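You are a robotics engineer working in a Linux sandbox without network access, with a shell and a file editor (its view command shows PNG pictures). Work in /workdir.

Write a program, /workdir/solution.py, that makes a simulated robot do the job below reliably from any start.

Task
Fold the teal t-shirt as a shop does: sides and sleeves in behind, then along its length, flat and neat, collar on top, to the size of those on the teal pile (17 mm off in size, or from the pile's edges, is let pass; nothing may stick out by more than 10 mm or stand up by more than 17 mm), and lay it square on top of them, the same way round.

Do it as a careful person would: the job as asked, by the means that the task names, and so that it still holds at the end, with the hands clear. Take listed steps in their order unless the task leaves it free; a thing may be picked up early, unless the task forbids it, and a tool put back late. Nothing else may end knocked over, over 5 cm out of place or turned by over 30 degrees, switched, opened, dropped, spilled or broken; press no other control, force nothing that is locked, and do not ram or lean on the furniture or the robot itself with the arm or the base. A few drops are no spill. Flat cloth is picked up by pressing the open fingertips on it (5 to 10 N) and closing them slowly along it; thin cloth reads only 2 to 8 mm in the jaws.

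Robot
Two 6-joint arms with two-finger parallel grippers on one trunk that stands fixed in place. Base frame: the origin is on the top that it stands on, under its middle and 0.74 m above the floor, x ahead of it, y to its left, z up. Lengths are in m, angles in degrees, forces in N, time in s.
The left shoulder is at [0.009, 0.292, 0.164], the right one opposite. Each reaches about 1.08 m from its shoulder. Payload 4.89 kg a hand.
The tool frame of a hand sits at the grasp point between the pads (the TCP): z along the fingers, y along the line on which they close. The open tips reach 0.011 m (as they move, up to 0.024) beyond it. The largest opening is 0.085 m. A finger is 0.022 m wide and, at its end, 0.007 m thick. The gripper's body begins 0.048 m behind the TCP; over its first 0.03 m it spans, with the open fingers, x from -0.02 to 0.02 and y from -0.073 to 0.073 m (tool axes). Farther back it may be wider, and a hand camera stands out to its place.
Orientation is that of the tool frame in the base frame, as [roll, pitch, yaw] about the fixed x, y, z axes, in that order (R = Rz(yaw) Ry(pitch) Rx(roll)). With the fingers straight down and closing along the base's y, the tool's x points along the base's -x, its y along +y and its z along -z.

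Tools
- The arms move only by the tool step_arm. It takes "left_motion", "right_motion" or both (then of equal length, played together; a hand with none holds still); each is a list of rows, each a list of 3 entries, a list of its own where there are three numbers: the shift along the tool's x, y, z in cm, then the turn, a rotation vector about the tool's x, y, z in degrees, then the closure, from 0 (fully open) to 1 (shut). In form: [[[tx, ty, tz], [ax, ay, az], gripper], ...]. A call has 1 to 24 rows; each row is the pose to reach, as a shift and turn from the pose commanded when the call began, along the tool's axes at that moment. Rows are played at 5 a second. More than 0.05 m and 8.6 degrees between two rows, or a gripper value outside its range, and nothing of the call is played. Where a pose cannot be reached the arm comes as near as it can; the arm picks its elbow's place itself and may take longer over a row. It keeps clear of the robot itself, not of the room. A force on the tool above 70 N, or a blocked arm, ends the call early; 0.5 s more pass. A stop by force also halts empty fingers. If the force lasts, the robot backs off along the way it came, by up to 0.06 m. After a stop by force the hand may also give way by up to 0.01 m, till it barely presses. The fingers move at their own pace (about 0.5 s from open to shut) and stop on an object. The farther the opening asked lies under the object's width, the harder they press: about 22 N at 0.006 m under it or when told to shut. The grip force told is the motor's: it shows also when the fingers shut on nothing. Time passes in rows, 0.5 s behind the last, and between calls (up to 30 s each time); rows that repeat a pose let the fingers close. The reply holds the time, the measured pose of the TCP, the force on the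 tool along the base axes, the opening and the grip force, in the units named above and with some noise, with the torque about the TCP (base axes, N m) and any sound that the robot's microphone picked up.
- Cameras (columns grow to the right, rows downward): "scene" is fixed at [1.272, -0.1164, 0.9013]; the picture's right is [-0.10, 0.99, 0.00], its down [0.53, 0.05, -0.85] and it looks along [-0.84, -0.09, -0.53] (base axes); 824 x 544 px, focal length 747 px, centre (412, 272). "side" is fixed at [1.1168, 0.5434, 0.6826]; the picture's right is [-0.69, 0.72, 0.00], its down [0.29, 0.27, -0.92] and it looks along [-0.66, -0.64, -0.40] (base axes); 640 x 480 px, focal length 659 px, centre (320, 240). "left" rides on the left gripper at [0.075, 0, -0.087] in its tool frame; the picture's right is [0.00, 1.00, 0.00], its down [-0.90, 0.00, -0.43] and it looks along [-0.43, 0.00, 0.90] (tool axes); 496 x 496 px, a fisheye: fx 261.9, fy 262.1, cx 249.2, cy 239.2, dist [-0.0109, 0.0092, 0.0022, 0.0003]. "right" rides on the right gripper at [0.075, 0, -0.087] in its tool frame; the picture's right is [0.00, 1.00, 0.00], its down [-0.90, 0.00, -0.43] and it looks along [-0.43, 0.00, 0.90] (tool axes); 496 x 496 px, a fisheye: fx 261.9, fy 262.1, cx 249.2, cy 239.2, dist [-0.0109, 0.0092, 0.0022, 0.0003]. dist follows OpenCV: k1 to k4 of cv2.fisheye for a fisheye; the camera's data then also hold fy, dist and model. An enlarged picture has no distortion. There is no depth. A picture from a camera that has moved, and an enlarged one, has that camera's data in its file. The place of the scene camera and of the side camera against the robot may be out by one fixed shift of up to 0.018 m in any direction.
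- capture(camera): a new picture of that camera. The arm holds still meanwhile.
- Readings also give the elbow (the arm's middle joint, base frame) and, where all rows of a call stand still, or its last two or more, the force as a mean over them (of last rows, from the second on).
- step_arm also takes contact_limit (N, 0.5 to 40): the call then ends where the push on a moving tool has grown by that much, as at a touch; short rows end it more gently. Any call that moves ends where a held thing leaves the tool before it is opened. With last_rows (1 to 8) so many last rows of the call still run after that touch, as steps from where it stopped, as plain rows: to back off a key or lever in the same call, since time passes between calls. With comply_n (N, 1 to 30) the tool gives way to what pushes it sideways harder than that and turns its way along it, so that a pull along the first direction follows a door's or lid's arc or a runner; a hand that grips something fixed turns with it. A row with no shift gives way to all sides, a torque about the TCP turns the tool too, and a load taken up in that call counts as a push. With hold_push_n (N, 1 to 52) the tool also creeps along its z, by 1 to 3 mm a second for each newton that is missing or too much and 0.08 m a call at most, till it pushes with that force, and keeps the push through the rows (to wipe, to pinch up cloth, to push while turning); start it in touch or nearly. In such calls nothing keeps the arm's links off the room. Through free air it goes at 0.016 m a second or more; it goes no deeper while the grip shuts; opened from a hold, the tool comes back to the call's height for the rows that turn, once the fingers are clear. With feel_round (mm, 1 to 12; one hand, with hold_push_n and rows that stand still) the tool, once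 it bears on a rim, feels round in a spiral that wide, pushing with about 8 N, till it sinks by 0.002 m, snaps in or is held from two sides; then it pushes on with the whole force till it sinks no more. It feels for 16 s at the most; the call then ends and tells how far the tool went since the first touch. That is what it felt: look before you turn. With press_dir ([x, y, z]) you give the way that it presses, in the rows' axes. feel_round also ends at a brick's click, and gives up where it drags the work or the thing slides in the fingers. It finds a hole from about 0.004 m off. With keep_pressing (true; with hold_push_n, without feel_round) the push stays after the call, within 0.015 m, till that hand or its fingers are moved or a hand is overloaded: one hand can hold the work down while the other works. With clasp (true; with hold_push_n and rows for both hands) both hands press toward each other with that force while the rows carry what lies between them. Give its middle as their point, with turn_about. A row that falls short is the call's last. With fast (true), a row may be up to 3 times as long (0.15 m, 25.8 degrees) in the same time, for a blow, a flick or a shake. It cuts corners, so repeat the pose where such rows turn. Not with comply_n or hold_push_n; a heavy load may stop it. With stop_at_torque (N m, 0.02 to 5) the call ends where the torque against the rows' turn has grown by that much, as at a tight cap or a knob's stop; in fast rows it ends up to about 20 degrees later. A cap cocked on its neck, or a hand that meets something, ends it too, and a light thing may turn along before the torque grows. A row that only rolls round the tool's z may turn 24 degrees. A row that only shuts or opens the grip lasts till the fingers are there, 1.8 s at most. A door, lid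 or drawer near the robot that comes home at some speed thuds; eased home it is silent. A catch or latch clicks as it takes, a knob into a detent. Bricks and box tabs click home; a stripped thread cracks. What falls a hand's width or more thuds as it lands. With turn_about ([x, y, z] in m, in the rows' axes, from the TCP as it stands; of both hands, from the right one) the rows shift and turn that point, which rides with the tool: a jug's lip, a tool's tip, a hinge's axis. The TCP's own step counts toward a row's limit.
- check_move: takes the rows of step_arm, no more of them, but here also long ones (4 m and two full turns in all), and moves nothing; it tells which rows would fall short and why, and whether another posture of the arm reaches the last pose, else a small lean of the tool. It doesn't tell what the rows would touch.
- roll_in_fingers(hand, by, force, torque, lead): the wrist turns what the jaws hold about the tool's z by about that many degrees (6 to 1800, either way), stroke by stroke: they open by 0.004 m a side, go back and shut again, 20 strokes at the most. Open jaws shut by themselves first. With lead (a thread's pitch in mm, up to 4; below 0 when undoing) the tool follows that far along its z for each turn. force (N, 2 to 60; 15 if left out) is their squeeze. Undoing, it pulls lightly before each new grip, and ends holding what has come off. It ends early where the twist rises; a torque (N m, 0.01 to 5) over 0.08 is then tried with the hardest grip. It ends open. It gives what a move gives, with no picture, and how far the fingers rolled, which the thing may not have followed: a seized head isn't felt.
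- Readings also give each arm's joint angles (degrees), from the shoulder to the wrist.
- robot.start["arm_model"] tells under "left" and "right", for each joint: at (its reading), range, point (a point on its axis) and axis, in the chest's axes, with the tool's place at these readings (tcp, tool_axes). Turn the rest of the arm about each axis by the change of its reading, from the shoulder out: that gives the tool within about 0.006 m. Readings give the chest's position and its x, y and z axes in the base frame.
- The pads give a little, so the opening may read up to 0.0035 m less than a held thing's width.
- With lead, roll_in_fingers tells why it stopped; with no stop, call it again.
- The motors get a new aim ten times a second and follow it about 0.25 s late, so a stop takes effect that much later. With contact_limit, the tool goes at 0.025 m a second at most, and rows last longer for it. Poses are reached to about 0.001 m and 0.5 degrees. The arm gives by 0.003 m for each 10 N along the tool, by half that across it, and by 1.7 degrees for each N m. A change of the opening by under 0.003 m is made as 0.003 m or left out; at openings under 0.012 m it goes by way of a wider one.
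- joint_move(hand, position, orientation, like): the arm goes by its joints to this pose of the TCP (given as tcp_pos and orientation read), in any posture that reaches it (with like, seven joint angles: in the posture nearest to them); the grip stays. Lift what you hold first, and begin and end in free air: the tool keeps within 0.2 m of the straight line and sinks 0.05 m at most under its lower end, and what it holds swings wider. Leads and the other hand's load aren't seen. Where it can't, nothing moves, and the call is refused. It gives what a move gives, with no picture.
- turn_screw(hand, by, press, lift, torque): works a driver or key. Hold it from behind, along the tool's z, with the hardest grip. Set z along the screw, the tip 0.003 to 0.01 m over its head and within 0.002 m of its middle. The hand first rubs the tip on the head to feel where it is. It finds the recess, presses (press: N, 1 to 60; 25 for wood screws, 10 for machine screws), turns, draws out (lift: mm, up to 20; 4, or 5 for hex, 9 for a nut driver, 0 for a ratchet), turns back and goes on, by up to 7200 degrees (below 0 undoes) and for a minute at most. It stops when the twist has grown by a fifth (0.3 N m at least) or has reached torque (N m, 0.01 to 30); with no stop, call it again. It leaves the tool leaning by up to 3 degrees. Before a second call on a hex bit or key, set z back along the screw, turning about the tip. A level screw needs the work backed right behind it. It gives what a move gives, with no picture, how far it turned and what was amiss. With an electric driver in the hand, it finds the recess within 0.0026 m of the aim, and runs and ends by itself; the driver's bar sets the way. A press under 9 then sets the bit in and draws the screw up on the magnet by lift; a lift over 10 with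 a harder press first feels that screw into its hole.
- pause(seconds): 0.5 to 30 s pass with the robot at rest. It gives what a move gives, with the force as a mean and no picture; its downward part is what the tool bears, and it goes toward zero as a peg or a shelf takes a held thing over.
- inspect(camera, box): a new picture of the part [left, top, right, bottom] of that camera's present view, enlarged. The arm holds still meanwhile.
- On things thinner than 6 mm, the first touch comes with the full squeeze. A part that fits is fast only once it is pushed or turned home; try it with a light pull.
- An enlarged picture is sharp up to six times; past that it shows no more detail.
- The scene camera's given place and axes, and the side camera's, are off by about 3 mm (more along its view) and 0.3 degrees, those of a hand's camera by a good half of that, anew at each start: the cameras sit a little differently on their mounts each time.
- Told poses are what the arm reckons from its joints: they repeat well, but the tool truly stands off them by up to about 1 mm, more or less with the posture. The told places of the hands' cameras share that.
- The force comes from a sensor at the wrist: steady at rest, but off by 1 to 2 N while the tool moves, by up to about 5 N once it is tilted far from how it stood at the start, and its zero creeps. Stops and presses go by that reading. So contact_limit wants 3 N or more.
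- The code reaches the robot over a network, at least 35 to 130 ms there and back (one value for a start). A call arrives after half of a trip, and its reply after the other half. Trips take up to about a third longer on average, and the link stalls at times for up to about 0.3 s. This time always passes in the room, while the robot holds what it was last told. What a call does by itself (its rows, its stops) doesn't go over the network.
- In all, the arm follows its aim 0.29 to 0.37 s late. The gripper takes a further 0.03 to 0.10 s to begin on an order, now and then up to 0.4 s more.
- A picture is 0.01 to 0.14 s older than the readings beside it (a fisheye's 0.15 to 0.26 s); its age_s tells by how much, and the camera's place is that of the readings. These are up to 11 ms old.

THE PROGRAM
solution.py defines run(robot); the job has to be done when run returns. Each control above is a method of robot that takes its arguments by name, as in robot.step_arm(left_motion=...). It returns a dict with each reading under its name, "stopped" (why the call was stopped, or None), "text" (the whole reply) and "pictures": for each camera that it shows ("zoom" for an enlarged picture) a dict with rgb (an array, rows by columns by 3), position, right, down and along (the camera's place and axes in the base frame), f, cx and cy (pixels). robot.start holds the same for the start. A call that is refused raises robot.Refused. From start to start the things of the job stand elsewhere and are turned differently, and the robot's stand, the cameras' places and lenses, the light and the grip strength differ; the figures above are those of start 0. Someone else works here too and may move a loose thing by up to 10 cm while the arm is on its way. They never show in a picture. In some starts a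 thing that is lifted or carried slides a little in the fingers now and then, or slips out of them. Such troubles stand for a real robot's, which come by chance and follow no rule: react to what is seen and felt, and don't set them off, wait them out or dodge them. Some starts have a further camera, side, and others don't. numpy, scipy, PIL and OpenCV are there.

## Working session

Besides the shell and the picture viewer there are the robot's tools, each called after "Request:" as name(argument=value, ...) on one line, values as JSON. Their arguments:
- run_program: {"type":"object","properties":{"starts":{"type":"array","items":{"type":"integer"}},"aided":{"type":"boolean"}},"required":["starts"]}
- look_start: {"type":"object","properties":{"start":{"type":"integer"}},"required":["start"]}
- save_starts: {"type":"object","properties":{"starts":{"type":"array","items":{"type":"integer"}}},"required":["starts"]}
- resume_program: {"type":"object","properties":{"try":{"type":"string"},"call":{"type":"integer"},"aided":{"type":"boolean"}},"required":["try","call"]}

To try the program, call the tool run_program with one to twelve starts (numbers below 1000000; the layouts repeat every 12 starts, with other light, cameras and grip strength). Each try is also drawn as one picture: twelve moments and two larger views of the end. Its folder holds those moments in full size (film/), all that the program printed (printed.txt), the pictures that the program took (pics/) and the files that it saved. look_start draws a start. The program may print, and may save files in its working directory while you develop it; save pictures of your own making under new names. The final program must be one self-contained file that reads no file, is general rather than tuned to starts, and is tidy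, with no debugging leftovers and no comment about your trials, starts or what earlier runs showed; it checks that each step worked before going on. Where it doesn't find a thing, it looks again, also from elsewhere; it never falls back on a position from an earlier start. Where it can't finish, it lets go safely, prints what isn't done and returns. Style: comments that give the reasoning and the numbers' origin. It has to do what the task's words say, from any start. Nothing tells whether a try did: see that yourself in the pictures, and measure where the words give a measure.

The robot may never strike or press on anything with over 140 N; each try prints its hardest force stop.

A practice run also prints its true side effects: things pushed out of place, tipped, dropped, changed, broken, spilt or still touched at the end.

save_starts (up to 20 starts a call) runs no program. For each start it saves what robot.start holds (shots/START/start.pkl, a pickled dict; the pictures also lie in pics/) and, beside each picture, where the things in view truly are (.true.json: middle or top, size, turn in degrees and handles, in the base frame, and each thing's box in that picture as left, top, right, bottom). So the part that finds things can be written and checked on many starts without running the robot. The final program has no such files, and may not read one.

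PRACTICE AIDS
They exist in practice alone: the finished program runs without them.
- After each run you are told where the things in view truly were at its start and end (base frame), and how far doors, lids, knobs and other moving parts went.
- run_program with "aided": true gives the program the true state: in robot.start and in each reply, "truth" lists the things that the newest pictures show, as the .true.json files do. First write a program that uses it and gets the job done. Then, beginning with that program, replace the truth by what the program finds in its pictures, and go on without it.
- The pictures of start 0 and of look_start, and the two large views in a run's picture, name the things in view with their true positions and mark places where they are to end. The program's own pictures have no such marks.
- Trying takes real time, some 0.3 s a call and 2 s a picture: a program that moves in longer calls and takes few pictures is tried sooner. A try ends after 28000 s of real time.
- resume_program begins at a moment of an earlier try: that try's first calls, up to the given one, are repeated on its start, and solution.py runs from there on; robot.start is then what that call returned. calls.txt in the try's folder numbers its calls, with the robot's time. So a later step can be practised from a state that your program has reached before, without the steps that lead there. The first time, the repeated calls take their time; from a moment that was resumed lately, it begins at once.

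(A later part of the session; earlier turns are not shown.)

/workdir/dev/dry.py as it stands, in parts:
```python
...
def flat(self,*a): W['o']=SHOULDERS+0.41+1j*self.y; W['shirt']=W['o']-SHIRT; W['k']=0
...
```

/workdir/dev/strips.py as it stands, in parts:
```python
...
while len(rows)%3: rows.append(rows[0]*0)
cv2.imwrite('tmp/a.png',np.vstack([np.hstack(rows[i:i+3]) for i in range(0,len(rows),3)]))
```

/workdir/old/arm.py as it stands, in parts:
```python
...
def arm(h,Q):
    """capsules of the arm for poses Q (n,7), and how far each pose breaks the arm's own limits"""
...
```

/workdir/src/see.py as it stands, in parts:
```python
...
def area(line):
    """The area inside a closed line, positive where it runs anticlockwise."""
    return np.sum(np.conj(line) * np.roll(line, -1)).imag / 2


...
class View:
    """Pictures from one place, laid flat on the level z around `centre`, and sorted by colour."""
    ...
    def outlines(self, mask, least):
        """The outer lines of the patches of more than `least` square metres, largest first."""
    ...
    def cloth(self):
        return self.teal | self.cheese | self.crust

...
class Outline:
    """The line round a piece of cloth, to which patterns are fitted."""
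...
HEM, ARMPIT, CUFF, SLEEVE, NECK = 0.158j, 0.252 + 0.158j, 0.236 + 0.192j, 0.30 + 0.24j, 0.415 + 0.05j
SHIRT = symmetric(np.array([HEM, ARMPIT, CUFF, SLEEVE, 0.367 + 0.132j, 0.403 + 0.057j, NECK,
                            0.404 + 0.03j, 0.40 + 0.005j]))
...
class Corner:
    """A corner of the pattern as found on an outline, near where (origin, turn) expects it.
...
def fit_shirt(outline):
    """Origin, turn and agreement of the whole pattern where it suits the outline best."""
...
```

```bash
cd /workdir && cat src/see.py; cat dev/rep.py dev/sum.py dev/dry.py
```

```text
# ---------------------------------------------------------------- seeing

CELL = 0.0012        # an enlarged picture of the whole shirt has about this much to a pixel
SPACING = 0.002      # between the points of an outline


def project(picture, places, z):
    """The pixels of places at height z, and whether the picture shows them."""
    offset = np.dstack([np.real(places), np.imag(places), z + 0 * np.real(places)]) - picture['position']
    x, y, depth = (offset @ np.asarray(picture[axis]) for axis in ('right', 'down', 'along'))
    if picture.get('model') == 'fisheye':
        angle = np.arctan2(np.hypot(x, y), depth)
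        bent = angle * np.polyval([*picture['dist'][::-1], 1], angle ** 2)
        scale, shown = bent / np.maximum(np.hypot(x, y), 1e-9), angle < 1.08
    else:
        scale, shown = 1 / np.maximum(depth, 1e-6), depth > 0.01
    u = picture['cx'] + picture['f'] * x * scale
    v = picture['cy'] + picture.get('fy', picture['f']) * y * scale
    rows, columns = picture['rgb'].shape[:2]
    return u, v, shown & (u >= 0) & (u <= columns - 1) & (v >= 0) & (v <= rows - 1)


def area(line):
    """The area inside a closed line, positive where it runs anticlockwise."""
    return np.sum(np.conj(line) * np.roll(line, -1)).imag / 2


def resample(corners):
    """Evenly spaced points along a closed line, anticlockwise."""
    corners = corners if area(corners) > 0 else corners[::-1]
    closed = np.r_[corners, corners[0]]
    run = np.r_[0, np.cumsum(np.abs(np.diff(closed)))]
    return np.interp(np.arange(0, run[-1], SPACING), run, closed)


def tangents(line):
    return way(np.roll(line, -3) - np.roll(line, 3))


def symmetric(half):
    """The whole outline of a shape from the corners of its left half."""
    return resample(np.r_[half, np.conj(half[::-1])])


def distance_to(polygon, places):
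    """How far each place lies outside the polygon (below 0 inside)."""
    contour = xy(polygon).astype(np.float32)
    return -np.array([cv2.pointPolygonTest(contour, (p.real, p.imag), True) for p in np.atleast_1d(places)])


def hull(places):
    return cv2.convexHull(xy(places).astype(np.float32))[:, 0] @ np.array([1, 1j])


class View:
    """Pictures from one place, laid flat on the level z around `centre`, and sorted by colour."""

    def __init__(self, pictures, z, centre, half, cell=CELL):
        self.z, self.cell, self.corner = z, cell, centre + half
        self.eye = np.asarray(pictures[0]['position'])
        self.grid = (self.corner - np.arange(0, 2 * half.real, cell)[:, None]
                     - 1j * np.arange(0, 2 * half.imag, cell))
        self.rgb = np.zeros((*self.grid.shape, 3), np.uint8)
        self.shown = np.zeros(self.grid.shape, bool)
        for picture in pictures:          # the enlarged one comes last and covers the wide one
            u, v, shown = project(picture, self.grid, z)
            laid = cv2.remap(picture['rgb'], u.astype(np.float32), v.astype(np.float32), cv2.INTER_LINEAR)
            self.rgb[shown] = laid[shown]
            self.shown |= shown
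        # Log ratios to green do not depend on brightness; the grey top takes out the colour cast.
        level = cv2.GaussianBlur(self.rgb.astype(np.float32), (0, 0), 0.8) + 2
        red, blue = np.log(level[..., 0] / level[..., 1]), np.log(level[..., 2] / level[..., 1])
        top = (level[..., 1] > 60) & (red > -0.15) & (blue > -0.45) & (self.grid.real < 0.5)
        if top.sum() > 100:
            top &= red - blue <= np.percentile((red - blue)[top], 60)
            red, blue = red - np.median(red[top]), blue - np.median(blue[top])
        # Measured so (red, blue): teal (-0.6, 0.05), the arms' blue caps (-0.3, 0.13), the
        # print's cheese (0.1, -0.7) and crust (0.27, -0.6), floor tiles (0.4, -0.5).
        lit = level[..., 1] > 14
        self.teal = lit & (red + np.minimum(blue, 0) < -0.27) & (red < 0) & (blue < 0.03 - 0.17 * red)
        self.cheese = lit & (blue < -0.25) & (red < -0.3 * blue) & (red >= 0)
        self.crust = lit & (blue < -0.28) & (red < -0.6 * blue) & (red >= -0.3 * blue)
        self.warm = lit & (blue < -0.25)
        self.floor = lit & (red > 0.2) & (red >= -0.6 * blue)
        near_cheese = cv2.distanceTransform((~self.cheese).astype(np.uint8), cv2.DIST_L2, 3) * cell
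        self.crust &= near_cheese < 0.03

    def cells(self, places):
        """Column and row of places."""
        return np.round(xy((self.corner - places) / self.cell)[..., ::-1]).astype(np.int32)

    def inside(self, polygon):
        return cv2.fillPoly(np.zeros(self.grid.shape, np.uint8), [self.cells(polygon)], 1) > 0

    def covered_by(self, polygon, height):
        """What an upright block on that polygon hides on this view's level."""
        eye = complex(*self.eye[:2])
        return hull(np.concatenate([eye + (polygon - eye) * (self.eye[2] - self.z) / (self.eye[2] - z)
                                    for z in (0, height)]))

    def outlines(self, mask, least):
        """The outer lines of the patches of more than `least` square metres, largest first."""
        mask = cv2.morphologyEx(mask.astype(np.uint8), cv2.MORPH_CLOSE, np.ones((3, 3)))
        mask = cv2.morphologyEx(mask, cv2.MORPH_OPEN, np.ones((3, 3)))
        found = []
        for contour in cv2.findContours(mask, cv2.RETR_EXTERNAL, cv2.CHAIN_APPROX_NONE)[0]:
            if cv2.contourArea(contour) * self.cell ** 2 > least:
                line = self.grid[contour[:, 0, 1], contour[:, 0, 0]]
                found.append(resample((np.roll(line, 1) + 2 * line + np.roll(line, -1)) / 4))
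        return sorted(found, key=area, reverse=True)

    def cloth(self):
        return self.teal | self.cheese | self.crust

    def shows_print(self, outline):
        """Whether more of the print than a fingertip's worth shows inside an outline."""
        inside = cv2.erode(self.inside(outline).astype(np.uint8), np.ones((7, 7))) > 0
        return np.sum(self.warm & inside) * self.cell ** 2 > 1e-4


class Outline:
    """The line round a piece of cloth, to which patterns are fitted."""

    TURN = 0.012     # in matching, an edge that is a radian askew counts as this far off

    def __init__(self, points):
        self.points, self.along = points, tangents(points)
        self.tree = cKDTree(np.c_[xy(points), xy(self.TURN * self.along)])

    def corners(self):
        """(place, direction into the cloth, angle) of each corner, judged over 0.024 m each way."""
        ahead, behind = (np.roll(self.points, k) - self.points for k in (-12, 12))
        angle = degrees(behind / ahead) % 360
        sharpest = np.min([np.roll(angle, k) for k in range(-8, 9)], axis=0)
        return [(self.points[i], way(ahead[i]) * heading(angle[i] / 2), angle[i])
                for i in np.flatnonzero((angle < 145) & (angle <= sharpest))]

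    def fit(self, points, along, origin, turn, gates=(0.03, 0.02, 0.012, 0.008, 0.008)):
        """Shift and turn a pattern (origin + turn * points) onto the line, by nearest points.

        Returns origin, turn and how far each of the pattern's points is left from the line.
        """
        for gate in (*gates, None):
            placed = origin + turn * points
            off, nearest = self.tree.query(np.c_[xy(placed), xy(self.TURN * turn * along)])
            if gate is None:
                return origin, turn, off
            normal, middle = 1j * self.along[nearest], placed.mean()
            weight = 1 / (1 + (off / gate) ** 4)
            system = np.c_[xy(normal), (10j * (placed - middle) / normal).real]
            target = ((self.points[nearest] - placed) / normal).real
            x, y, spin = np.linalg.solve((system.T * weight) @ system + np.eye(3), (system.T * weight) @ target)
            origin = middle + (origin - middle) * np.exp(10j * spin) + complex(x, y)
            turn = turn * np.exp(10j * spin)

    def outermost(self, place, outward, within):
        """The point near `place` that reaches farthest along `outward`, or None."""
        near = self.points[np.abs(self.points - place) < within]
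        return near[np.argmax((near / outward).real)] if len(near) else None


def agreement(off):
    """1 for a pattern that lies on the line, falling to 0 as it is left more than 0.008 m off."""
    return np.mean(1 / (1 + (off / 0.008) ** 4))


# The flat shirt, measured from above. The real part runs from the hem's middle to the collar.
HEM, ARMPIT, CUFF, SLEEVE, NECK = 0.158j, 0.252 + 0.158j, 0.236 + 0.192j, 0.30 + 0.24j, 0.415 + 0.05j
SHIRT = symmetric(np.array([HEM, ARMPIT, CUFF, SLEEVE, 0.367 + 0.132j, 0.403 + 0.057j, NECK,
                            0.404 + 0.03j, 0.40 + 0.005j]))
SHIRT_ALONG = tangents(SHIRT)


class Corner:
    """A corner of the pattern as found on an outline, near where (origin, turn) expects it.

    The cloth shears by several degrees without a wrinkle, so each corner is fitted by itself.
    `score` tells how much of the edge within `reach` of it has the pattern's shape.
    """

    def __init__(self, outline, corner, origin, turn, within, reach=0.11):
        middle = int(reach / SPACING)
        index = (np.argmin(np.abs(SHIRT - corner)) + np.arange(-middle, middle + 1)) % len(SHIRT)
        points, along = SHIRT[index], SHIRT_ALONG[index]
        inward = way(way(points[middle + 15] - corner) + way(points[middle - 15] - corner))
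        self.score, self.place, self.inward = 0.0, None, turn * inward
        for place, bisector, _ in outline.corners():
            if abs(place - origin - turn * corner) > within:
                continue
            for guess in (turn, bisector / inward):
                at, turned, off = outline.fit(points, along, place - guess * corner, guess, (0.02, 0.015, 0.01, 0.008))
                tip = outline.outermost(at + turned * corner, -turned * inward, 0.025)
                score = agreement(off)
                if tip is not None and abs(degrees(turned / turn)) < 35 and score > self.score:
                    self.score, self.place, self.inward = score, tip, turned * inward


def fit_shirt(outline):
    """Origin, turn and agreement of the whole pattern where it suits the outline best."""
    centre, fits = outline.points.mean(), []
    for turn in heading(np.arange(0, 360, 20)):
        origin, turn, off = outline.fit(SHIRT[::4], SHIRT_ALONG[::4], centre - turn * SHIRT.mean(), turn,
                                        (0.06, 0.04, 0.03, 0.02, 0.015, 0.015))
        fits.append((origin, turn, agreement(off / 2)))
    return max(fits, key=lambda fit: fit[2])


# A shirt of the pile seen from above, about its middle; the real part points to its collar.
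PILE_HALF = 0.1145 + 0.0945j
PILE_BOX = np.array([PILE_HALF, -np.conj(PILE_HALF), -PILE_HALF, np.conj(PILE_HALF)])
PIZZA = symmetric(np.array([-0.108 + 0.002j, -0.021 + 0.043j, -0.018 + 0.048j, -0.012 + 0.05j,
                            -0.005 + 0.048j, -0.002 + 0.042j]))
PIZZA_ALONG = tangents(PIZZA)


def find_piles(view, likeness=0.8):
    """(middle, direction of the collar) of each whole print with a folded shirt's worth of teal round it."""
    found, cloth = [], view.cloth()
    for line in view.outlines(view.cheese | view.crust, 0.003):
        patch = view.inside(line)
        if area(line) > 0.01 or min(np.sum(patch & view.crust), np.sum(patch & view.cheese)) < 10:
            continue
        turn = way(view.grid[patch & view.crust].mean() - view.grid[patch & view.cheese].mean())
        middle, turn, off = Outline(line).fit(PIZZA, PIZZA_ALONG, line.mean() - turn * PIZZA.mean(), turn)
        round_it = view.inside(middle + turn * PILE_BOX * 0.85) & view.shown & ~patch
        if agreement(off * 1.5) > likeness and cloth[round_it].mean() > 0.85:
            found.append((middle, turn))
    return found


def front_edge(view, y):
    """The x at which the top ends ahead of the robot around y, or None where no floor shows."""
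    strip = view.shown & (np.abs(view.grid.imag - y) < 0.15)
    share = (view.floor & strip).sum(1) / np.maximum(strip.sum(1), 20)
    x = view.grid[:, 0].real
    beyond = x[(share > 0.5) & (x > 0.4)]
    return beyond.min() if len(beyond) * view.cell > 0.02 else None


class Ed:
    def __init__(s,f): s.f='/workdir/src/'+f; s.s=open(s.f).read()
    def rep(s,a,b):
        assert s.s.count(a)==1,(a,s.s.count(a)); s.s=s.s.replace(a,b); s.save()
    def cut(s,a,z,b):
        assert s.s.count(a)==1,(a,s.s.count(a)); i=s.s.index(a); j=s.s.index(z,i+1); s.s=s.s[:i]+b+s.s[j:]; s.save()
    def save(s): open(s.f,'w').write(s.s)
import sys,glob,re
tag=sys.argv[1]
for d in sorted(glob.glob(f'runs/{tag}_start*'),key=lambda d:int(d.split('start')[1].split('_')[0])):
    L=open(d+'/log.txt').read().split('\n'); print('==',d.split('start')[1]); out=[]; prev=None; top=''; ctx=''
    for i,l in enumerate(L):
        w=l.split()
        if not w: continue
        m=re.search(r'top \(?([\d.]+)',l)
        if m: top=m.group(1)[2:]
        if w[0]=='lie': out.append('lie%s[%s]'%(w[1][1:4],' '.join(x[1:4] for x in re.findall(r'\d\.\d{3}',l.split('((')[1])[:6])) if w[3]=='True' else 'heap')
        elif w[0]=='length': out.append('L'+w[1])
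        elif l.startswith('EDGES side'): out.append('top'+top)
        elif w[0]=='strip': out.append('W'+w[4]+'\n  ')
        elif w[0]=='beyond': out.append(' '.join(w[:2]+w[3:])); ctx='b'
        elif w[0]=='pinched' and ctx=='b': out.append('/'.join(re.findall(r'\] ([\d.]+)\)',L[i-1])))
        elif w[0]=='reach': out.append(l); ctx='r'; k=0
        elif w[0]=='step' and ctx=='r':
            k+=1
            if k==4: out.append('flip'+top); ctx=''
        elif w[0]=='HEIGHT': out.append(l+'\n  '); ctx='h'
        elif l.startswith('EDGES placed') and ctx=='h': out.append(' '.join(w[4:])+'\n  '); ctx=''
        elif w[0]=='packet': out.append(l+' top'+top+'\n  ')
        elif w[0] in('TROUBLE','END','Traceback','STRAIN'): out.append(l[:70]+';')
    print('  ',*out)
"""dry run of solution.py on a kinematic robot with drawn pictures (only to catch slips in the code)"""
import sys,os,time
os.makedirs('/workdir/tmp/dry',exist_ok=True); os.chdir('/workdir/tmp/dry')
exec(open('/workdir/solution.py').read()); exec(open('/workdir/dev/fake.py').read())
P=[(0.38,-0.281,90),(0.381,-0.301,95),(0.304,-0.369,90),(0.363,-0.465,88),(0.252,0.621,-94),(0.315,-0.534,83),(0.277,-0.248,119),(0.264,0.654,-84),(0.377,-0.329,82),(0.214,0.226,-74),(0.284,-0.27,107),(0.38,-0.338,80)]
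W={}
class Drawn(Fake):
    def step_arm(s,**k):
        R=Fake.step_arm(s,**k); span=R['left_tcp_pos'][1]-R['right_tcp_pos'][1]
        R['right_contact_force']=[0,max(0,span-0.465)*270,7. if R['right_tcp_pos'][2]<0.029+(W.get('zz',0)) else 0]
        R['left_contact_force']=[0,0,7. if R['left_tcp_pos'][2]<0.029+W.get('zz',0) else 0]
        for h in HANDS:
            if k.get(h+'_motion'): s.state[h+'_gripper_width']=R[h+'_gripper_width']=max(0.003,WIDEST*(1-k[h+'_motion'][-1][2]))
        return R
    def capture(s,camera):
        h=camera if camera in HANDS else 'left'
        R=Rot.from_euler('xyz',s.state[h+'_orientation'],degrees=True)
        p=dict(position=np.array(s.state[h+'_tcp_pos'])+R.apply([0.075,0,-0.087]),right=np.array([0,1.,0]),down=np.array([1.,0,0]),along=np.array([0,0,-1.]),f=330.,cx=400,cy=400)
        p['rgb']=im=np.full((800,800,3),170,np.uint8)
        def draw(poly,z,col):
            u,v,_=project(p,poly,z); cv2.fillPoly(im,[np.round(np.c_[u.ravel(),v.ravel()]*16).astype(np.int32)],col,shift=4)
        m,r=W['pile']; z=W['top']-0.003
        draw(m+r*PILE_BOX,z,(66,120,126)); draw(m+r*PIZZA,z,(200,150,80)); draw(m+r*PIZZA[PIZZA.real<-0.022],z,(220,200,90))
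        if W['shirt'] is not None: draw(W['shirt'],0.003,(66,120,126))
        return dict(pictures={camera:p})
def after(name,f):
    g=getattr(Job,name)
    def h(self,*a,**k):
        r=g(self,*a,**k); f(self,*a); return r
    setattr(Job,name,h)
_look=Job.look_at_shirt
def look2(self,*a,**k):
    if k.get('half')==0.17+0.2j:
        hp=self.arms.place(k['holder']); W['shirt']=hp+way(self.shirt_at-hp)*np.array([0.1+0.05j,0.3+0.06j,0.4,0.3-0.06j,0.1-0.05j])
    return _look(self,*a,**k)
Job.look_at_shirt=look2
def diag(self,span):
    l,r=(self.arms.place(h) for h in HANDS); t=way((r-l)/(HEM-np.conj(SLEEVE))); S=(l+r-t*(HEM+np.conj(SLEEVE)))/2+t*SHIRT; W['shirt']=S[S.real<l.real]
after('lay_outwards',diag)
def flat(self,*a): W['o']=SHOULDERS+0.41+1j*self.y; W['shirt']=W['o']-SHIRT; W['k']=0
after('draw_out',flat)
_lbs=Job.lay_by_sleeves
def lbs(self):
    W['shirt']=self.front+1j*self.work_y()-(np.minimum(SHIRT.real,np.maximum(0.16,SHIRT.real-0.13))+1j*SHIRT.imag); _lbs(self)
Job.lay_by_sleeves=lbs
after('get_bearings',lambda s:setattr(s,'front',0.51 if n in(5,6) else 0.56))
def roll(self,*a):
    W['k']+=1; S=SHIRT
    if W['k']==1: W['shirt']=W['o']-(S.real+1j*np.maximum(S.imag,-WIDTH/2))
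    if W['k']==2: W['shirt']=W['o']-STRIP
after('roll_over',roll)
_slide=Job.slide
def slide(self,tracks,force):
    t=next(iter(tracks.values())); height=t[0][2]; spot,end,angle=complex(*t[0][:2]),complex(*t[-1][:2]),t[-1][3]-t[0][3]
    W['zz']=height-0.023 if height>0.03 else 0
    _slide(self,tracks,force); W['zz']=0
    if height>0.03: W['pile']=(W['pile'][0]+end-spot,W['pile'][1]*heading(angle/1.05))
    else: W['shirt']=end+(W['shirt']-spot)*heading(angle)
    log('slid',[t[0] for t in tracks.values()],end,angle)
Job.slide=slide
_ph=Job.packet_height
def ph(self):
    try: return _ph(self)
    except IndexError: return 0.07
Job.packet_height=ph
def hem(self,*a):
    m,r=W['pile']; S=STRIP[STRIP.real>0.18]; W['shirt']=m-r*(PILE_HALF.real+0.24-0.415+S)
after('lay_hem_on_pile',hem)
def folded(self,*a): W['shirt']=None; W['top']=0.066
after('fold_collar_over',folded)
for n in map(int,sys.argv[1:]):
    x,y,a=P[n]; W.update(pile=(complex(x,y),heading(a+90)),top=0.042,zz=0,shirt=0.3-0.02j*np.sign(y)*3+np.array([0.1,0.07j,-0.08+0.05j,-0.08-0.05j,-0.07j]))
    open('log.txt','w').close(); t=time.process_time(); R=Drawn(n); run(R)
    print('==',n,'sim',round(R.state['clock']),'cpu',round(time.process_time()-t,1)); sys.stdout.flush(); os.system("grep -v '^  step' log.txt | grep -v '^view' | cut -c1-220"+(" | grep -E 'STRAIN|TROUBLE|Trace|Error|File|slid'" if len(sys.argv)>2 else ''))
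```

```bash
cd /workdir && python3 dev/sum.py 034 | cut -c1-330; ls runs | tail -15
```

```text
== 12
   heap lie.89[.86 .83 .99 .99 .91 .00] lie.86[.93 .86 .99 .98 .98 .99] L0.435 top032 top031 W0.181
   beyond 0.234 -0.233+0.011j -3.413 0.0000/0.0040 0.0024 reach 0.185 (0.008 -0.008) flip084 HEIGHT 0.070 (0.073)
   sides -94/84 -91/87 -89/90 -88/94 -86/97 ends 8/218 6/216 3/214 0/213 -2/209
   packet 0.010+0.008j 2.625 over (-0.002 0.003) larger (-0.005 -0.003) top073
   packet 0.010+0.008j 2.625 over (0.002 0.009) larger (-0.001 0.005) top074
   END None 401.3;
== 13
   heap TROUBLE no sleeve came to lie flat; heap lie.93[.93 .85 .99 .99 .98 .93] L0.432 top030 top034 W0.182
   beyond 0.242 -0.238-0.007j -2.029 0.0015/0.0033 0.0029 reach 0.198 (0.004 -0.004) flip094 HEIGHT 0.074 (0.077)
   sides -90/89 -88/92 -92/93 -84/93 -81/91 ends 1/197 0/229 -4/221 -6/222 -6/212
   packet 0.015+0.011j 3.907 over (0.007 -0.001) larger (0.009 -0.002) top077
   packet 0.015+0.011j 3.907 over (0.007 -0.000) larger (0.012 -0.004) top077
   END None 449.5;
== 14
   heap lie.76[.53 .77 .99 .99 .00 .00] lie.83[.87 .81 .99 .99 .00 .95] lie.82[.86 .86 .99 .99 .95 .95] L0.432 top031 top034 W0.186
   beyond 0.233 -0.235+0.002j -1.393 0.0045/0.0053 reach 0.192 (0.001 -0.001) flip082 HEIGHT 0.072 (0.074)
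   sides -87/98 -87/96 -85/97 -83/96 -85/91 ends 14/213 13/235 12/231 13/240 13/233
   packet 0.034+0.004j -0.277 over (0.019 0.004) larger (0.006 -0.002) top074
   TROUBLE the shirt does not lie square on the pile; END the shirt does not lie square on the pile 440.0;
== 15
   heap lie.89[.94 .92 .99 .99 .99 .90] L0.425 top030 top028 W0.180
   beyond 0.237 -0.236+0.015j 0.226 0.0040/0.0032 reach 0.194 (0.004 -0.004) flip089 HEIGHT 0.069 (0.074)
   sides -85/95 -87/95 -89/94 -90/95 -85/97 ends 1/201 2/229 -1/220 0/225 0/210
   packet 0.017+0.008j 0.538 over (0.002 0.004) larger (0.002 0.004) top074
   packet 0.017+0.008j 0.538 over (0.001 0.003) larger (-0.000 0.002) top073
   packet 0.017+0.008j 0.538 over (0.002 0.003) larger (0.000 0.002) top074
   END None 320.9;
== 16
   heap lie.83[.87 .87 .99 .00 .98 .98] L0.435 top031 top030 W0.184
   beyond 0.235 -0.235+0.014j -3.008 0.0027/0.0036 reach 0.199 (0.004 -0.004) flip091 HEIGHT 0.071 (0.076)
   sides -88/97 -93/99 -97/101 -100/102 -94/101 ends 4/219 1/234 0/221 1/230 2/215
   packet 0.019+0.001j -2.556 over (0.008 0.008) larger (0.006 0.016) top076
   packet 0.019+0.001j -2.556 over (0.009 0.008) larger (0.007 0.014) top077
   packet 0.019+0.001j -2.556 over (0.008 0.007) larger (0.005 0.014) top075
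   END None 400.1;
== 17
   heap lie.89[.94 .87 .99 .96 .00 .96] lie.95[.92 .84 .99 .99 .92 .97] L0.422 top029 top025 W0.186
   beyond 0.226 -0.225+0.015j -3.352 0.0039/0.0027 reach 0.183 (0.001 -0.001) flip085 HEIGHT 0.072 (0.073)
   sides -82/105 -87/101 -94/99 -92/96 -86/91 ends -3/198 -3/211 -1/213 2/227 6/220
   packet 0.009+0.011j -5.912 over (0.006 0.010) larger (0.008 0.012) top073
   packet 0.009+0.011j -5.912 over (0.005 0.010) larger (0.007 0.012) top072
   packet 0.009+0.011j -5.912 over (0.006 0.011) larger (0.008 0.013) top072
   END None 428.1;
== 18
   heap lie.77[.94 .58 .99 .99 .98 .94] lie.88[.86 .85 .99 .98 .98 .98] L0.432 top029 top038 W0.174
   beyond 0.234 -0.236+0.006j 3.768 0.0000/0.0047 0.0031 reach 0.189 (0.005 -0.005) flip085 HEIGHT 0.069 (0.073)
   sides -78/84 -83/86 -87/85 -84/85 -82/84 ends 11/196 6/232 5/216 8/219 9/211
   packet 0.016-0.011j -2.289 over (0.007 -0.006) larger (-0.000 -0.014) top073
   packet 0.016-0.011j -2.289 over (0.005 -0.007) larger (-0.001 -0.015) top073
   END None 361.1;
== 19
   heap lie.87[.86 .90 .99 .99 .96 .00] lie.91[.84 .98 .99 .98 .94 .00] lie.90[.84 .90 .99 .99 .00 .96] TROUBLE the shirt did not come to lie flat; END the shirt did not come to lie flat 389.1;
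== 20
   heap lie.94[.90 .86 .97 .99 .92 .98] L0.424 top030 top029 W0.180
   beyond 0.233 -0.236+0.012j -0.048 0.0053/0.0045 reach 0.191 (0.000 -0.000) flip086 HEIGHT 0.074 (0.074)
   sides -89/92 -90/93 -88/95 -85/93 -84/91 ends 0/202 0/229 -2/221 0/227 0/210
   packet 0.007+0.006j 1.539 over (0.001 0.003) larger (0.002 -0.002) top074
   packet 0.007+0.006j 1.539 over (0.001 0.003) larger (0.000 -0.002) top075
   packet 0.007+0.006j 1.539 over (0.002 0.003) larger (0.002 -0.003) top074
   packet 0.007+0.006j 1.539 over (0.002 0.003) larger (0.002 -0.003) top075
   END None 316.5;
== 21
   heap lie.93[.94 .68 .99 .99 .93 .98] lie.93[.87 .89 .99 .97 .00 .83] lie.85[.85 .85 .98 .99 .98 .97] L0.432 top038 top038 W0.177
   beyond 0.236 -0.238-0.008j -2.174 0.0042/0.0046 reach 0.194 (0.005 -0.005) flip077 HEIGHT 0.066 (0.070)
   sides -91/80 -89/85 -88/87 -87/88 -84/89 ends 4/220 2/232 0/214 -2/228 0/204
   packet 0.015-0.003j 1.779 over (0.005 -0.002) larger (0.005 -0.008) top070
   packet 0.015-0.003j 1.779 over (0.006 -0.001) larger (0.008 -0.006) top071
   END None 480.7;
== 22
   heap lie.91[.90 .69 .99 .00 .96 .85] lie.94[.72 .86 .99 .99 .98 .99] L0.426 top028 top026 W0.188
   beyond 0.181 -0.182-0.019j 3.671 TROUBLE the hem half does not lie right on the pile; END the hem half does not lie right on the pile 328.0;
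== 23
   heap TROUBLE no sleeve came to lie flat; heap TROUBLE no sleeve came to lie flat; heap TROUBLE no sleeve came to lie flat; heap lie.86[.81 .82 .99 .99 .95 .97] L0.427 top026 top029 W0.172
   beyond 0.236 -0.238+0.006j 1.998 0.0040/0.0040 reach 0.196 (-0.001 0.001) flip086 HEIGHT 0.070 (0.076)
   sides -80/88 -80/87 -80/83 -81/84 -81/83 ends 13/199 8/240 8/227 11/239 11/224
   packet 0.022-0.002j -1.090 over (0.011 -0.005) larger (0.004 -0.017) top076
   TROUBLE stopped in row 2 (right hand): the held thing left the tool; t; END stopped in row 2 (right hand): the held thing left the tool; the c;
032_start8
032_start9
033_start8
034_start12
034_start13
034_start14
034_start15
034_start16
034_start17
034_start18
034_start19
034_start20
034_start21
034_start22
034_start23
```

```bash
cd /workdir && ls runs/034_start19 runs/034_start19/pics | head -80; grep -E "^lie|^TRUTH view|^length" runs/034_start19/log.txt | cut -c1-260; ls dev; cat runs/034_start19/pics/$(ls runs/034_start19/pics | grep json | sed -n 8p)
```

```text
runs/034_start19:
calls.txt
film
film.png
log.txt
pics
printed.txt
solution.py
v01.jpg
v02.jpg
v03.jpg
v04.jpg
v05.jpg
v06.jpg
v07.jpg
v08.jpg
v09.jpg
v10.jpg
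v11.jpg
v12.jpg
v13.jpg
v14.jpg
v15.jpg
v16.jpg

runs/034_start19/pics:
000_left.json
000_left.png
000_right.json
000_right.png
000_scene.json
000_scene.png
000_side.json
000_side.png
002_left.json
002_left.png
003_right.json
003_right.png
006_left.json
006_left.png
007_zoom.json
007_zoom.png
018_right.json
018_right.png
019_zoom.json
019_zoom.png
036_left.json
036_left.png
037_zoom.json
037_zoom.png
057_left.json
057_left.png
058_zoom.json
058_zoom.png
072_left.json
072_left.png
073_zoom.json
073_zoom.png
093_left.json
093_left.png
094_zoom.json
094_zoom.png
110_left.json
110_left.png
111_zoom.json
111_zoom.png
120_left.json
120_left.png
121_zoom.json
121_zoom.png
138_right.json
138_right.png
139_zoom.json
139_zoom.png
153_left.json
153_left.png
154_zoom.json
154_zoom.png
164_left.json
164_left.png
TRUTH view 1 t 5.400 ((0.224 0.303 0.002) (0.303 0.314 0.002) (0.349 0.206 0.001) (0.261 0.389 0.001)) (0.397 0.273 0.002) top 0.108 open 0.200 rect (0.193 0.113)
lie 0.108 -89.1 False False ((0.000 0.000) (0.000 0.000) (0.632 0.520)) 0.214
TRUTH view 2 t 23.3 ((0.305 -0.105 0.002) (0.337 -0.021 0.016) (0.355 0.212 0.178) (0.359 -0.163 0.001)) (0.342 0.064 0.002) top 0.190 open 0.350 rect (0.381 0.150)
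TRUTH view 3 t 49.1 ((0.243 -0.160 0.009) (0.236 0.150 0.005) (0.514 0.230 0.006) (0.507 -0.232 0.007)) (0.420 0.007 0.006) top 0.026 open 0.710 rect (0.310 0.295)
TRUTH view 4 t 77.2 ((0.331 0.013 0.016) (0.522 0.238 0.007) (0.264 0.114 0.001) (0.503 -0.249 0.009)) (0.339 -0.135 0.002) top 0.026 open 0.590 rect (0.326 0.183)
TRUTH view 5 t 100.3 ((0.391 0.167 0.014) (0.442 0.017 0.026) (0.354 -0.220 0.180) (0.314 0.080 0.001)) (0.308 -0.078 0.010) top 0.188 open 0.410 rect (0.097 0.367)
TRUTH view 6 t 129.1 ((0.523 0.260 0.005) (0.333 0.029 0.021) (0.519 -0.245 0.012) (0.270 0.134 0.001)) (0.307 -0.113 0.002) top 0.042 open 0.660 rect (0.321 0.224)
TRUTH view 7 t 156.2 ((0.567 0.177 0.009) (0.573 -0.134 0.002) (0.396 -0.232 0.008) (0.390 0.237 0.006)) (0.323 0.001 0.002) top 0.038 open 0.590 rect (0.477 0.213)
TRUTH view 8 t 172.8 ((0.506 0.166 0.010) (0.505 -0.156 0.002) (0.179 -0.231 0.007) (0.203 0.229 0.001)) (0.097 0.002 0.002) top 0.023 open 0.950 rect (0.456 0.340)
lie 0.877 -0.693 True False ((0.865 0.909) (0.999 0.999) (0.968 0.000)) 1.059
TRUTH view 9 t 201.3 ((0.376 -0.028 0.001) (0.540 -0.237 0.002) (0.227 -0.113 0.010) (0.519 0.251 0.008)) (0.305 0.132 0.002) top 0.025 open 0.700 rect (0.319 0.334)
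TRUTH view 10 t 227.9 ((0.575 0.158 0.011) (0.587 -0.151 0.004) (0.368 -0.238 0.013) (0.391 0.232 0.006)) (0.330 -0.007 0.002) top 0.048 open 0.620 rect (0.460 0.238)
TRUTH view 11 t 245.5 ((0.479 0.128 0.013) (0.459 -0.184 0.004) (0.139 -0.231 0.002) (0.191 0.224 0.001)) (0.104 -0.005 0.002) top 0.036 open 0.870 rect (0.323 0.313)
lie 0.919 -5.502 True False ((0.843 0.983) (0.996 0.982) (0.942 0.000)) 0.973
TRUTH view 12 t 276.0 ((0.530 0.260 0.011) (0.367 0.025 0.001) (0.510 -0.269 0.001) (0.230 0.126 0.009)) (0.297 -0.123 0.002) top 0.021 open 0.710 rect (0.322 0.226)
TRUTH view 13 t 303.0 ((0.577 0.184 0.003) (0.580 -0.124 0.009) (0.387 -0.229 0.005) (0.389 0.250 0.007)) (0.298 0.010 0.002) top 0.032 open 0.650 rect (0.477 0.225)
TRUTH view 14 t 320.5 ((0.514 0.181 0.004) (0.514 -0.130 0.009) (0.213 -0.218 0.001) (0.202 0.238 0.009)) (0.095 0.008 0.005) top 0.024 open 0.920 rect (0.448 0.326)
lie 0.904 0.992 True False ((0.846 0.904) (0.994 0.997) (0.000 0.964)) 1.047
TRUTH view 15 t 349.9 ((0.378 -0.028 0.002) (0.534 -0.239 0.002) (0.224 -0.112 0.010) (0.513 0.254 0.015)) (0.304 0.137 0.002) top 0.026 open 0.720 rect (0.337 0.498)
TRUTH view 16 t 376.9 ((0.570 0.159 0.011) (0.580 -0.153 0.003) (0.386 -0.247 0.022) (0.385 0.241 0.007)) (0.308 -0.002 0.002) top 0.028 open 0.610 rect (0.480 0.220)
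base.py
build.sh
cal.py
cal2.py
cam.py
col.py
debug.py
dry.py
e1.py
e2.py
e3.py
e4.py
e5.py
e6.py
fake.py
fitc.py
fitc2.py
g.py
grips.py
keys.py
kin.py
lib.py
mk.sh
mont.py
r.sh
r0.py
r1.py
r2.py
r3.py
r4.py
rep.py
strips.py
sum.py
t1.py
t2.py
t3.py
t4.py
t5.py
t6.py
t7.py
t8.py
var.py
vis.py
vs.py
x.sh
x0.py
x1.py
{"position": [0.3173, 0.3001, 0.4911], "right": [-0.0002, 1.0, -0.0021], "down": [0.902, 0.001, 0.4316], "along": [0.4316, -0.0018, -0.902], "f": 302.9, "cx": 248.2, "cy": 449.2, "age_s": 0.185}
```

```bash
cd /workdir && cat > dev/flat.py <<'EOF'
import glob,json,pickle,sys,os
exec(open('src/arm.py').read()); exec(open('src/see.py').read())
def load(f):
    p=json.load(open(f)); p['rgb']=cv2.imread(f[:-4]+'png')[:,:,::-1].copy(); p['position']=np.array(p['position']); return p
out=pickle.load(open('tmp/flat.pkl','rb')) if os.path.exists('tmp/flat.pkl') else {}
for tag in sys.argv[1:]:
  for d in sorted(glob.glob(f'runs/{tag}_start*')):
    for z in sorted(glob.glob(d+'/pics/*_zoom.json')):
        n=int(os.path.basename(z)[:3]); w=glob.glob(d+'/pics/%03d_[lr]*.json'%(n-1))
        if not w or z in out: continue
        P=[load(w[0]),load(z)]; e=P[0]['position']
        if abs(e[2]-0.491)>0.01 or abs(e[1])>0.25: continue
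        v=View(P,0.003,complex(*e[:2]),0.31+0.37j); L=[l for l in v.outlines(v.cloth(),0.08)]
        if not L or not 0.85<area(L[0])/area(SHIRT)<1.2: continue
        o,t,f=fit_shirt(Outline(L[0]))
        if f>0.5: out[z]=(L[0],cv2.imencode('.jpg',v.rgb[:,:,::-1])[1],v.corner)
pickle.dump(out,open('tmp/flat.pkl','wb')); print(len(out))
EOF
rm -f tmp/flat.pkl; time python3 dev/flat.py 030 031 032 034
cat > dev/flat2.py <<'EOF'
import pickle,sys
exec(open('src/arm.py').read()); exec(open('src/see.py').read())
D=pickle.load(open('tmp/flat.pkl','rb'))
for k,(line,jpg,corner) in D.items():
    O=Outline(line); o,t,f=fit_shirt(O)
    S=[Corner(O,c,o,t,0.06) for p in (SLEEVE,HEM,NECK) for c in (np.conj(p),p)]
    print(k[5:-10],'%.2f'%f,'%.2f'%(area(line)/area(SHIRT)),' '.join('%.2f'%c.score for c in S))
EOF
python3 dev/flat2.py
```

```text
39
032_start0/pics/090 0.88 1.08 0.86 0.87 1.00 1.00 0.89 0.91
032_start1/pics/103 0.92 1.02 0.87 0.65 1.00 1.00 0.95 0.83
032_start1/pics/148 0.88 1.07 0.86 0.85 1.00 0.99 0.98 0.99
032_start10/pics/140 0.89 1.07 0.86 0.94 0.91 0.99 0.00 0.93
032_start10/pics/185 0.91 1.05 0.87 0.87 0.92 0.98 0.95 0.98
032_start11/pics/099 0.85 1.08 0.85 0.86 1.00 1.00 0.96 0.97
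032_start2/pics/082 0.75 0.90 0.55 0.81 1.00 1.00 0.00 0.00
032_start2/pics/128 0.92 1.05 0.84 0.84 1.00 1.00 0.96 0.98
032_start3/pics/086 0.96 1.04 0.91 0.92 1.00 0.99 0.95 0.96
032_start4/pics/116 0.92 1.05 0.88 0.92 1.00 1.00 0.98 0.96
032_start5/pics/086 0.84 1.02 0.86 0.69 1.00 1.00 0.96 0.67
032_start5/pics/133 0.96 1.05 0.87 0.86 0.99 0.93 0.96 0.99
032_start6/pics/088 0.92 1.03 0.83 0.97 1.00 0.95 0.97 0.94
032_start7/pics/067 0.93 1.04 0.86 0.93 1.00 1.00 0.96 0.97
032_start7/pics/314 0.88 0.97 0.86 0.97 0.97 0.99 0.00 0.00
032_start8/pics/087 0.92 1.06 0.85 0.93 1.00 1.00 0.93 0.93
032_start9/pics/070 0.89 1.08 0.86 0.86 1.00 1.00 0.95 0.95
034_start12/pics/089 0.90 0.99 0.86 0.84 1.00 1.00 0.91 0.00
034_start12/pics/136 0.86 1.07 0.94 0.86 1.00 0.98 0.99 0.99
034_start13/pics/195 0.93 1.05 0.93 0.85 1.00 1.00 0.98 0.94
034_start14/pics/084 0.76 0.91 0.54 0.78 1.00 1.00 0.00 0.00
034_start14/pics/131 0.84 1.09 0.87 0.82 1.00 1.00 0.00 0.95
034_start14/pics/174 0.83 1.09 0.86 0.86 1.00 0.99 0.96 0.96
034_start15/pics/088 0.89 1.03 0.94 0.92 1.00 1.00 0.99 0.91
034_start16/pics/131 0.83 1.09 0.87 0.88 0.99 1.00 0.99 0.98
034_start17/pics/089 0.89 1.06 0.95 0.87 1.00 0.97 0.00 0.97
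034_start17/pics/135 0.96 1.03 0.93 0.85 1.00 0.99 0.93 0.98
034_start18/pics/085 0.78 0.92 0.95 0.59 1.00 0.99 0.98 0.94
034_start18/pics/131 0.88 1.07 0.87 0.85 0.99 0.99 0.98 0.98
034_start19/pics/121 0.88 1.06 0.86 0.91 1.00 1.00 0.97 0.00
034_start19/pics/165 0.92 0.97 0.84 0.98 1.00 0.98 0.94 0.00
034_start19/pics/209 0.90 1.05 0.84 0.91 0.99 1.00 0.95 0.97
034_start20/pics/093 0.94 1.03 0.91 0.87 0.98 1.00 0.92 0.99
034_start21/pics/077 0.94 1.01 0.94 0.69 1.00 1.00 0.94 0.99
034_start21/pics/124 0.93 1.01 0.87 0.89 1.00 0.97 0.00 0.84
034_start21/pics/175 0.86 1.07 0.86 0.86 0.99 0.99 0.98 0.98
034_start22/pics/091 0.92 1.01 0.90 0.70 1.00 1.00 0.96 0.86
034_start22/pics/139 0.94 1.02 0.72 0.87 1.00 0.99 0.98 0.99
034_start23/pics/234 0.86 1.04 0.82 0.83 1.00 1.00 0.95 0.98
real	0m28.335s
user	0m26.794s
sys	0m1.405s
```

```bash
cd /workdir && cat > dev/flat3.py <<'EOF'
import pickle,sys
exec(open('src/arm.py').read()); exec(open('src/see.py').read())
D=pickle.load(open('tmp/flat.pkl','rb')); ims=[]
for k,(line,jpg,corner) in D.items():
    O=Outline(line); o,t,f=fit_shirt(O)
    S=[Corner(O,c,o,t,0.06) for p in (SLEEVE,HEM,NECK) for c in (np.conj(p),p)]
    if min(c.score for c in S)>0.7: continue
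    im=cv2.imdecode(jpg,1); cv2.putText(im,k[5:-10]+' '+' '.join('%.2f'%c.score for c in S),(5,20),0,0.55,(0,0,255),2); ims.append(im[:,50:-50] if 0 else im)
while len(ims)%4: ims.append(0*ims[0])
M=np.vstack([np.hstack(ims[i:i+4]) for i in range(0,len(ims),4)]); cv2.imwrite('tmp/a.png',cv2.resize(M,None,fx=0.8,fy=0.8,interpolation=cv2.INTER_AREA))
EOF
python3 dev/flat3.py
```

```text
(no output)
```

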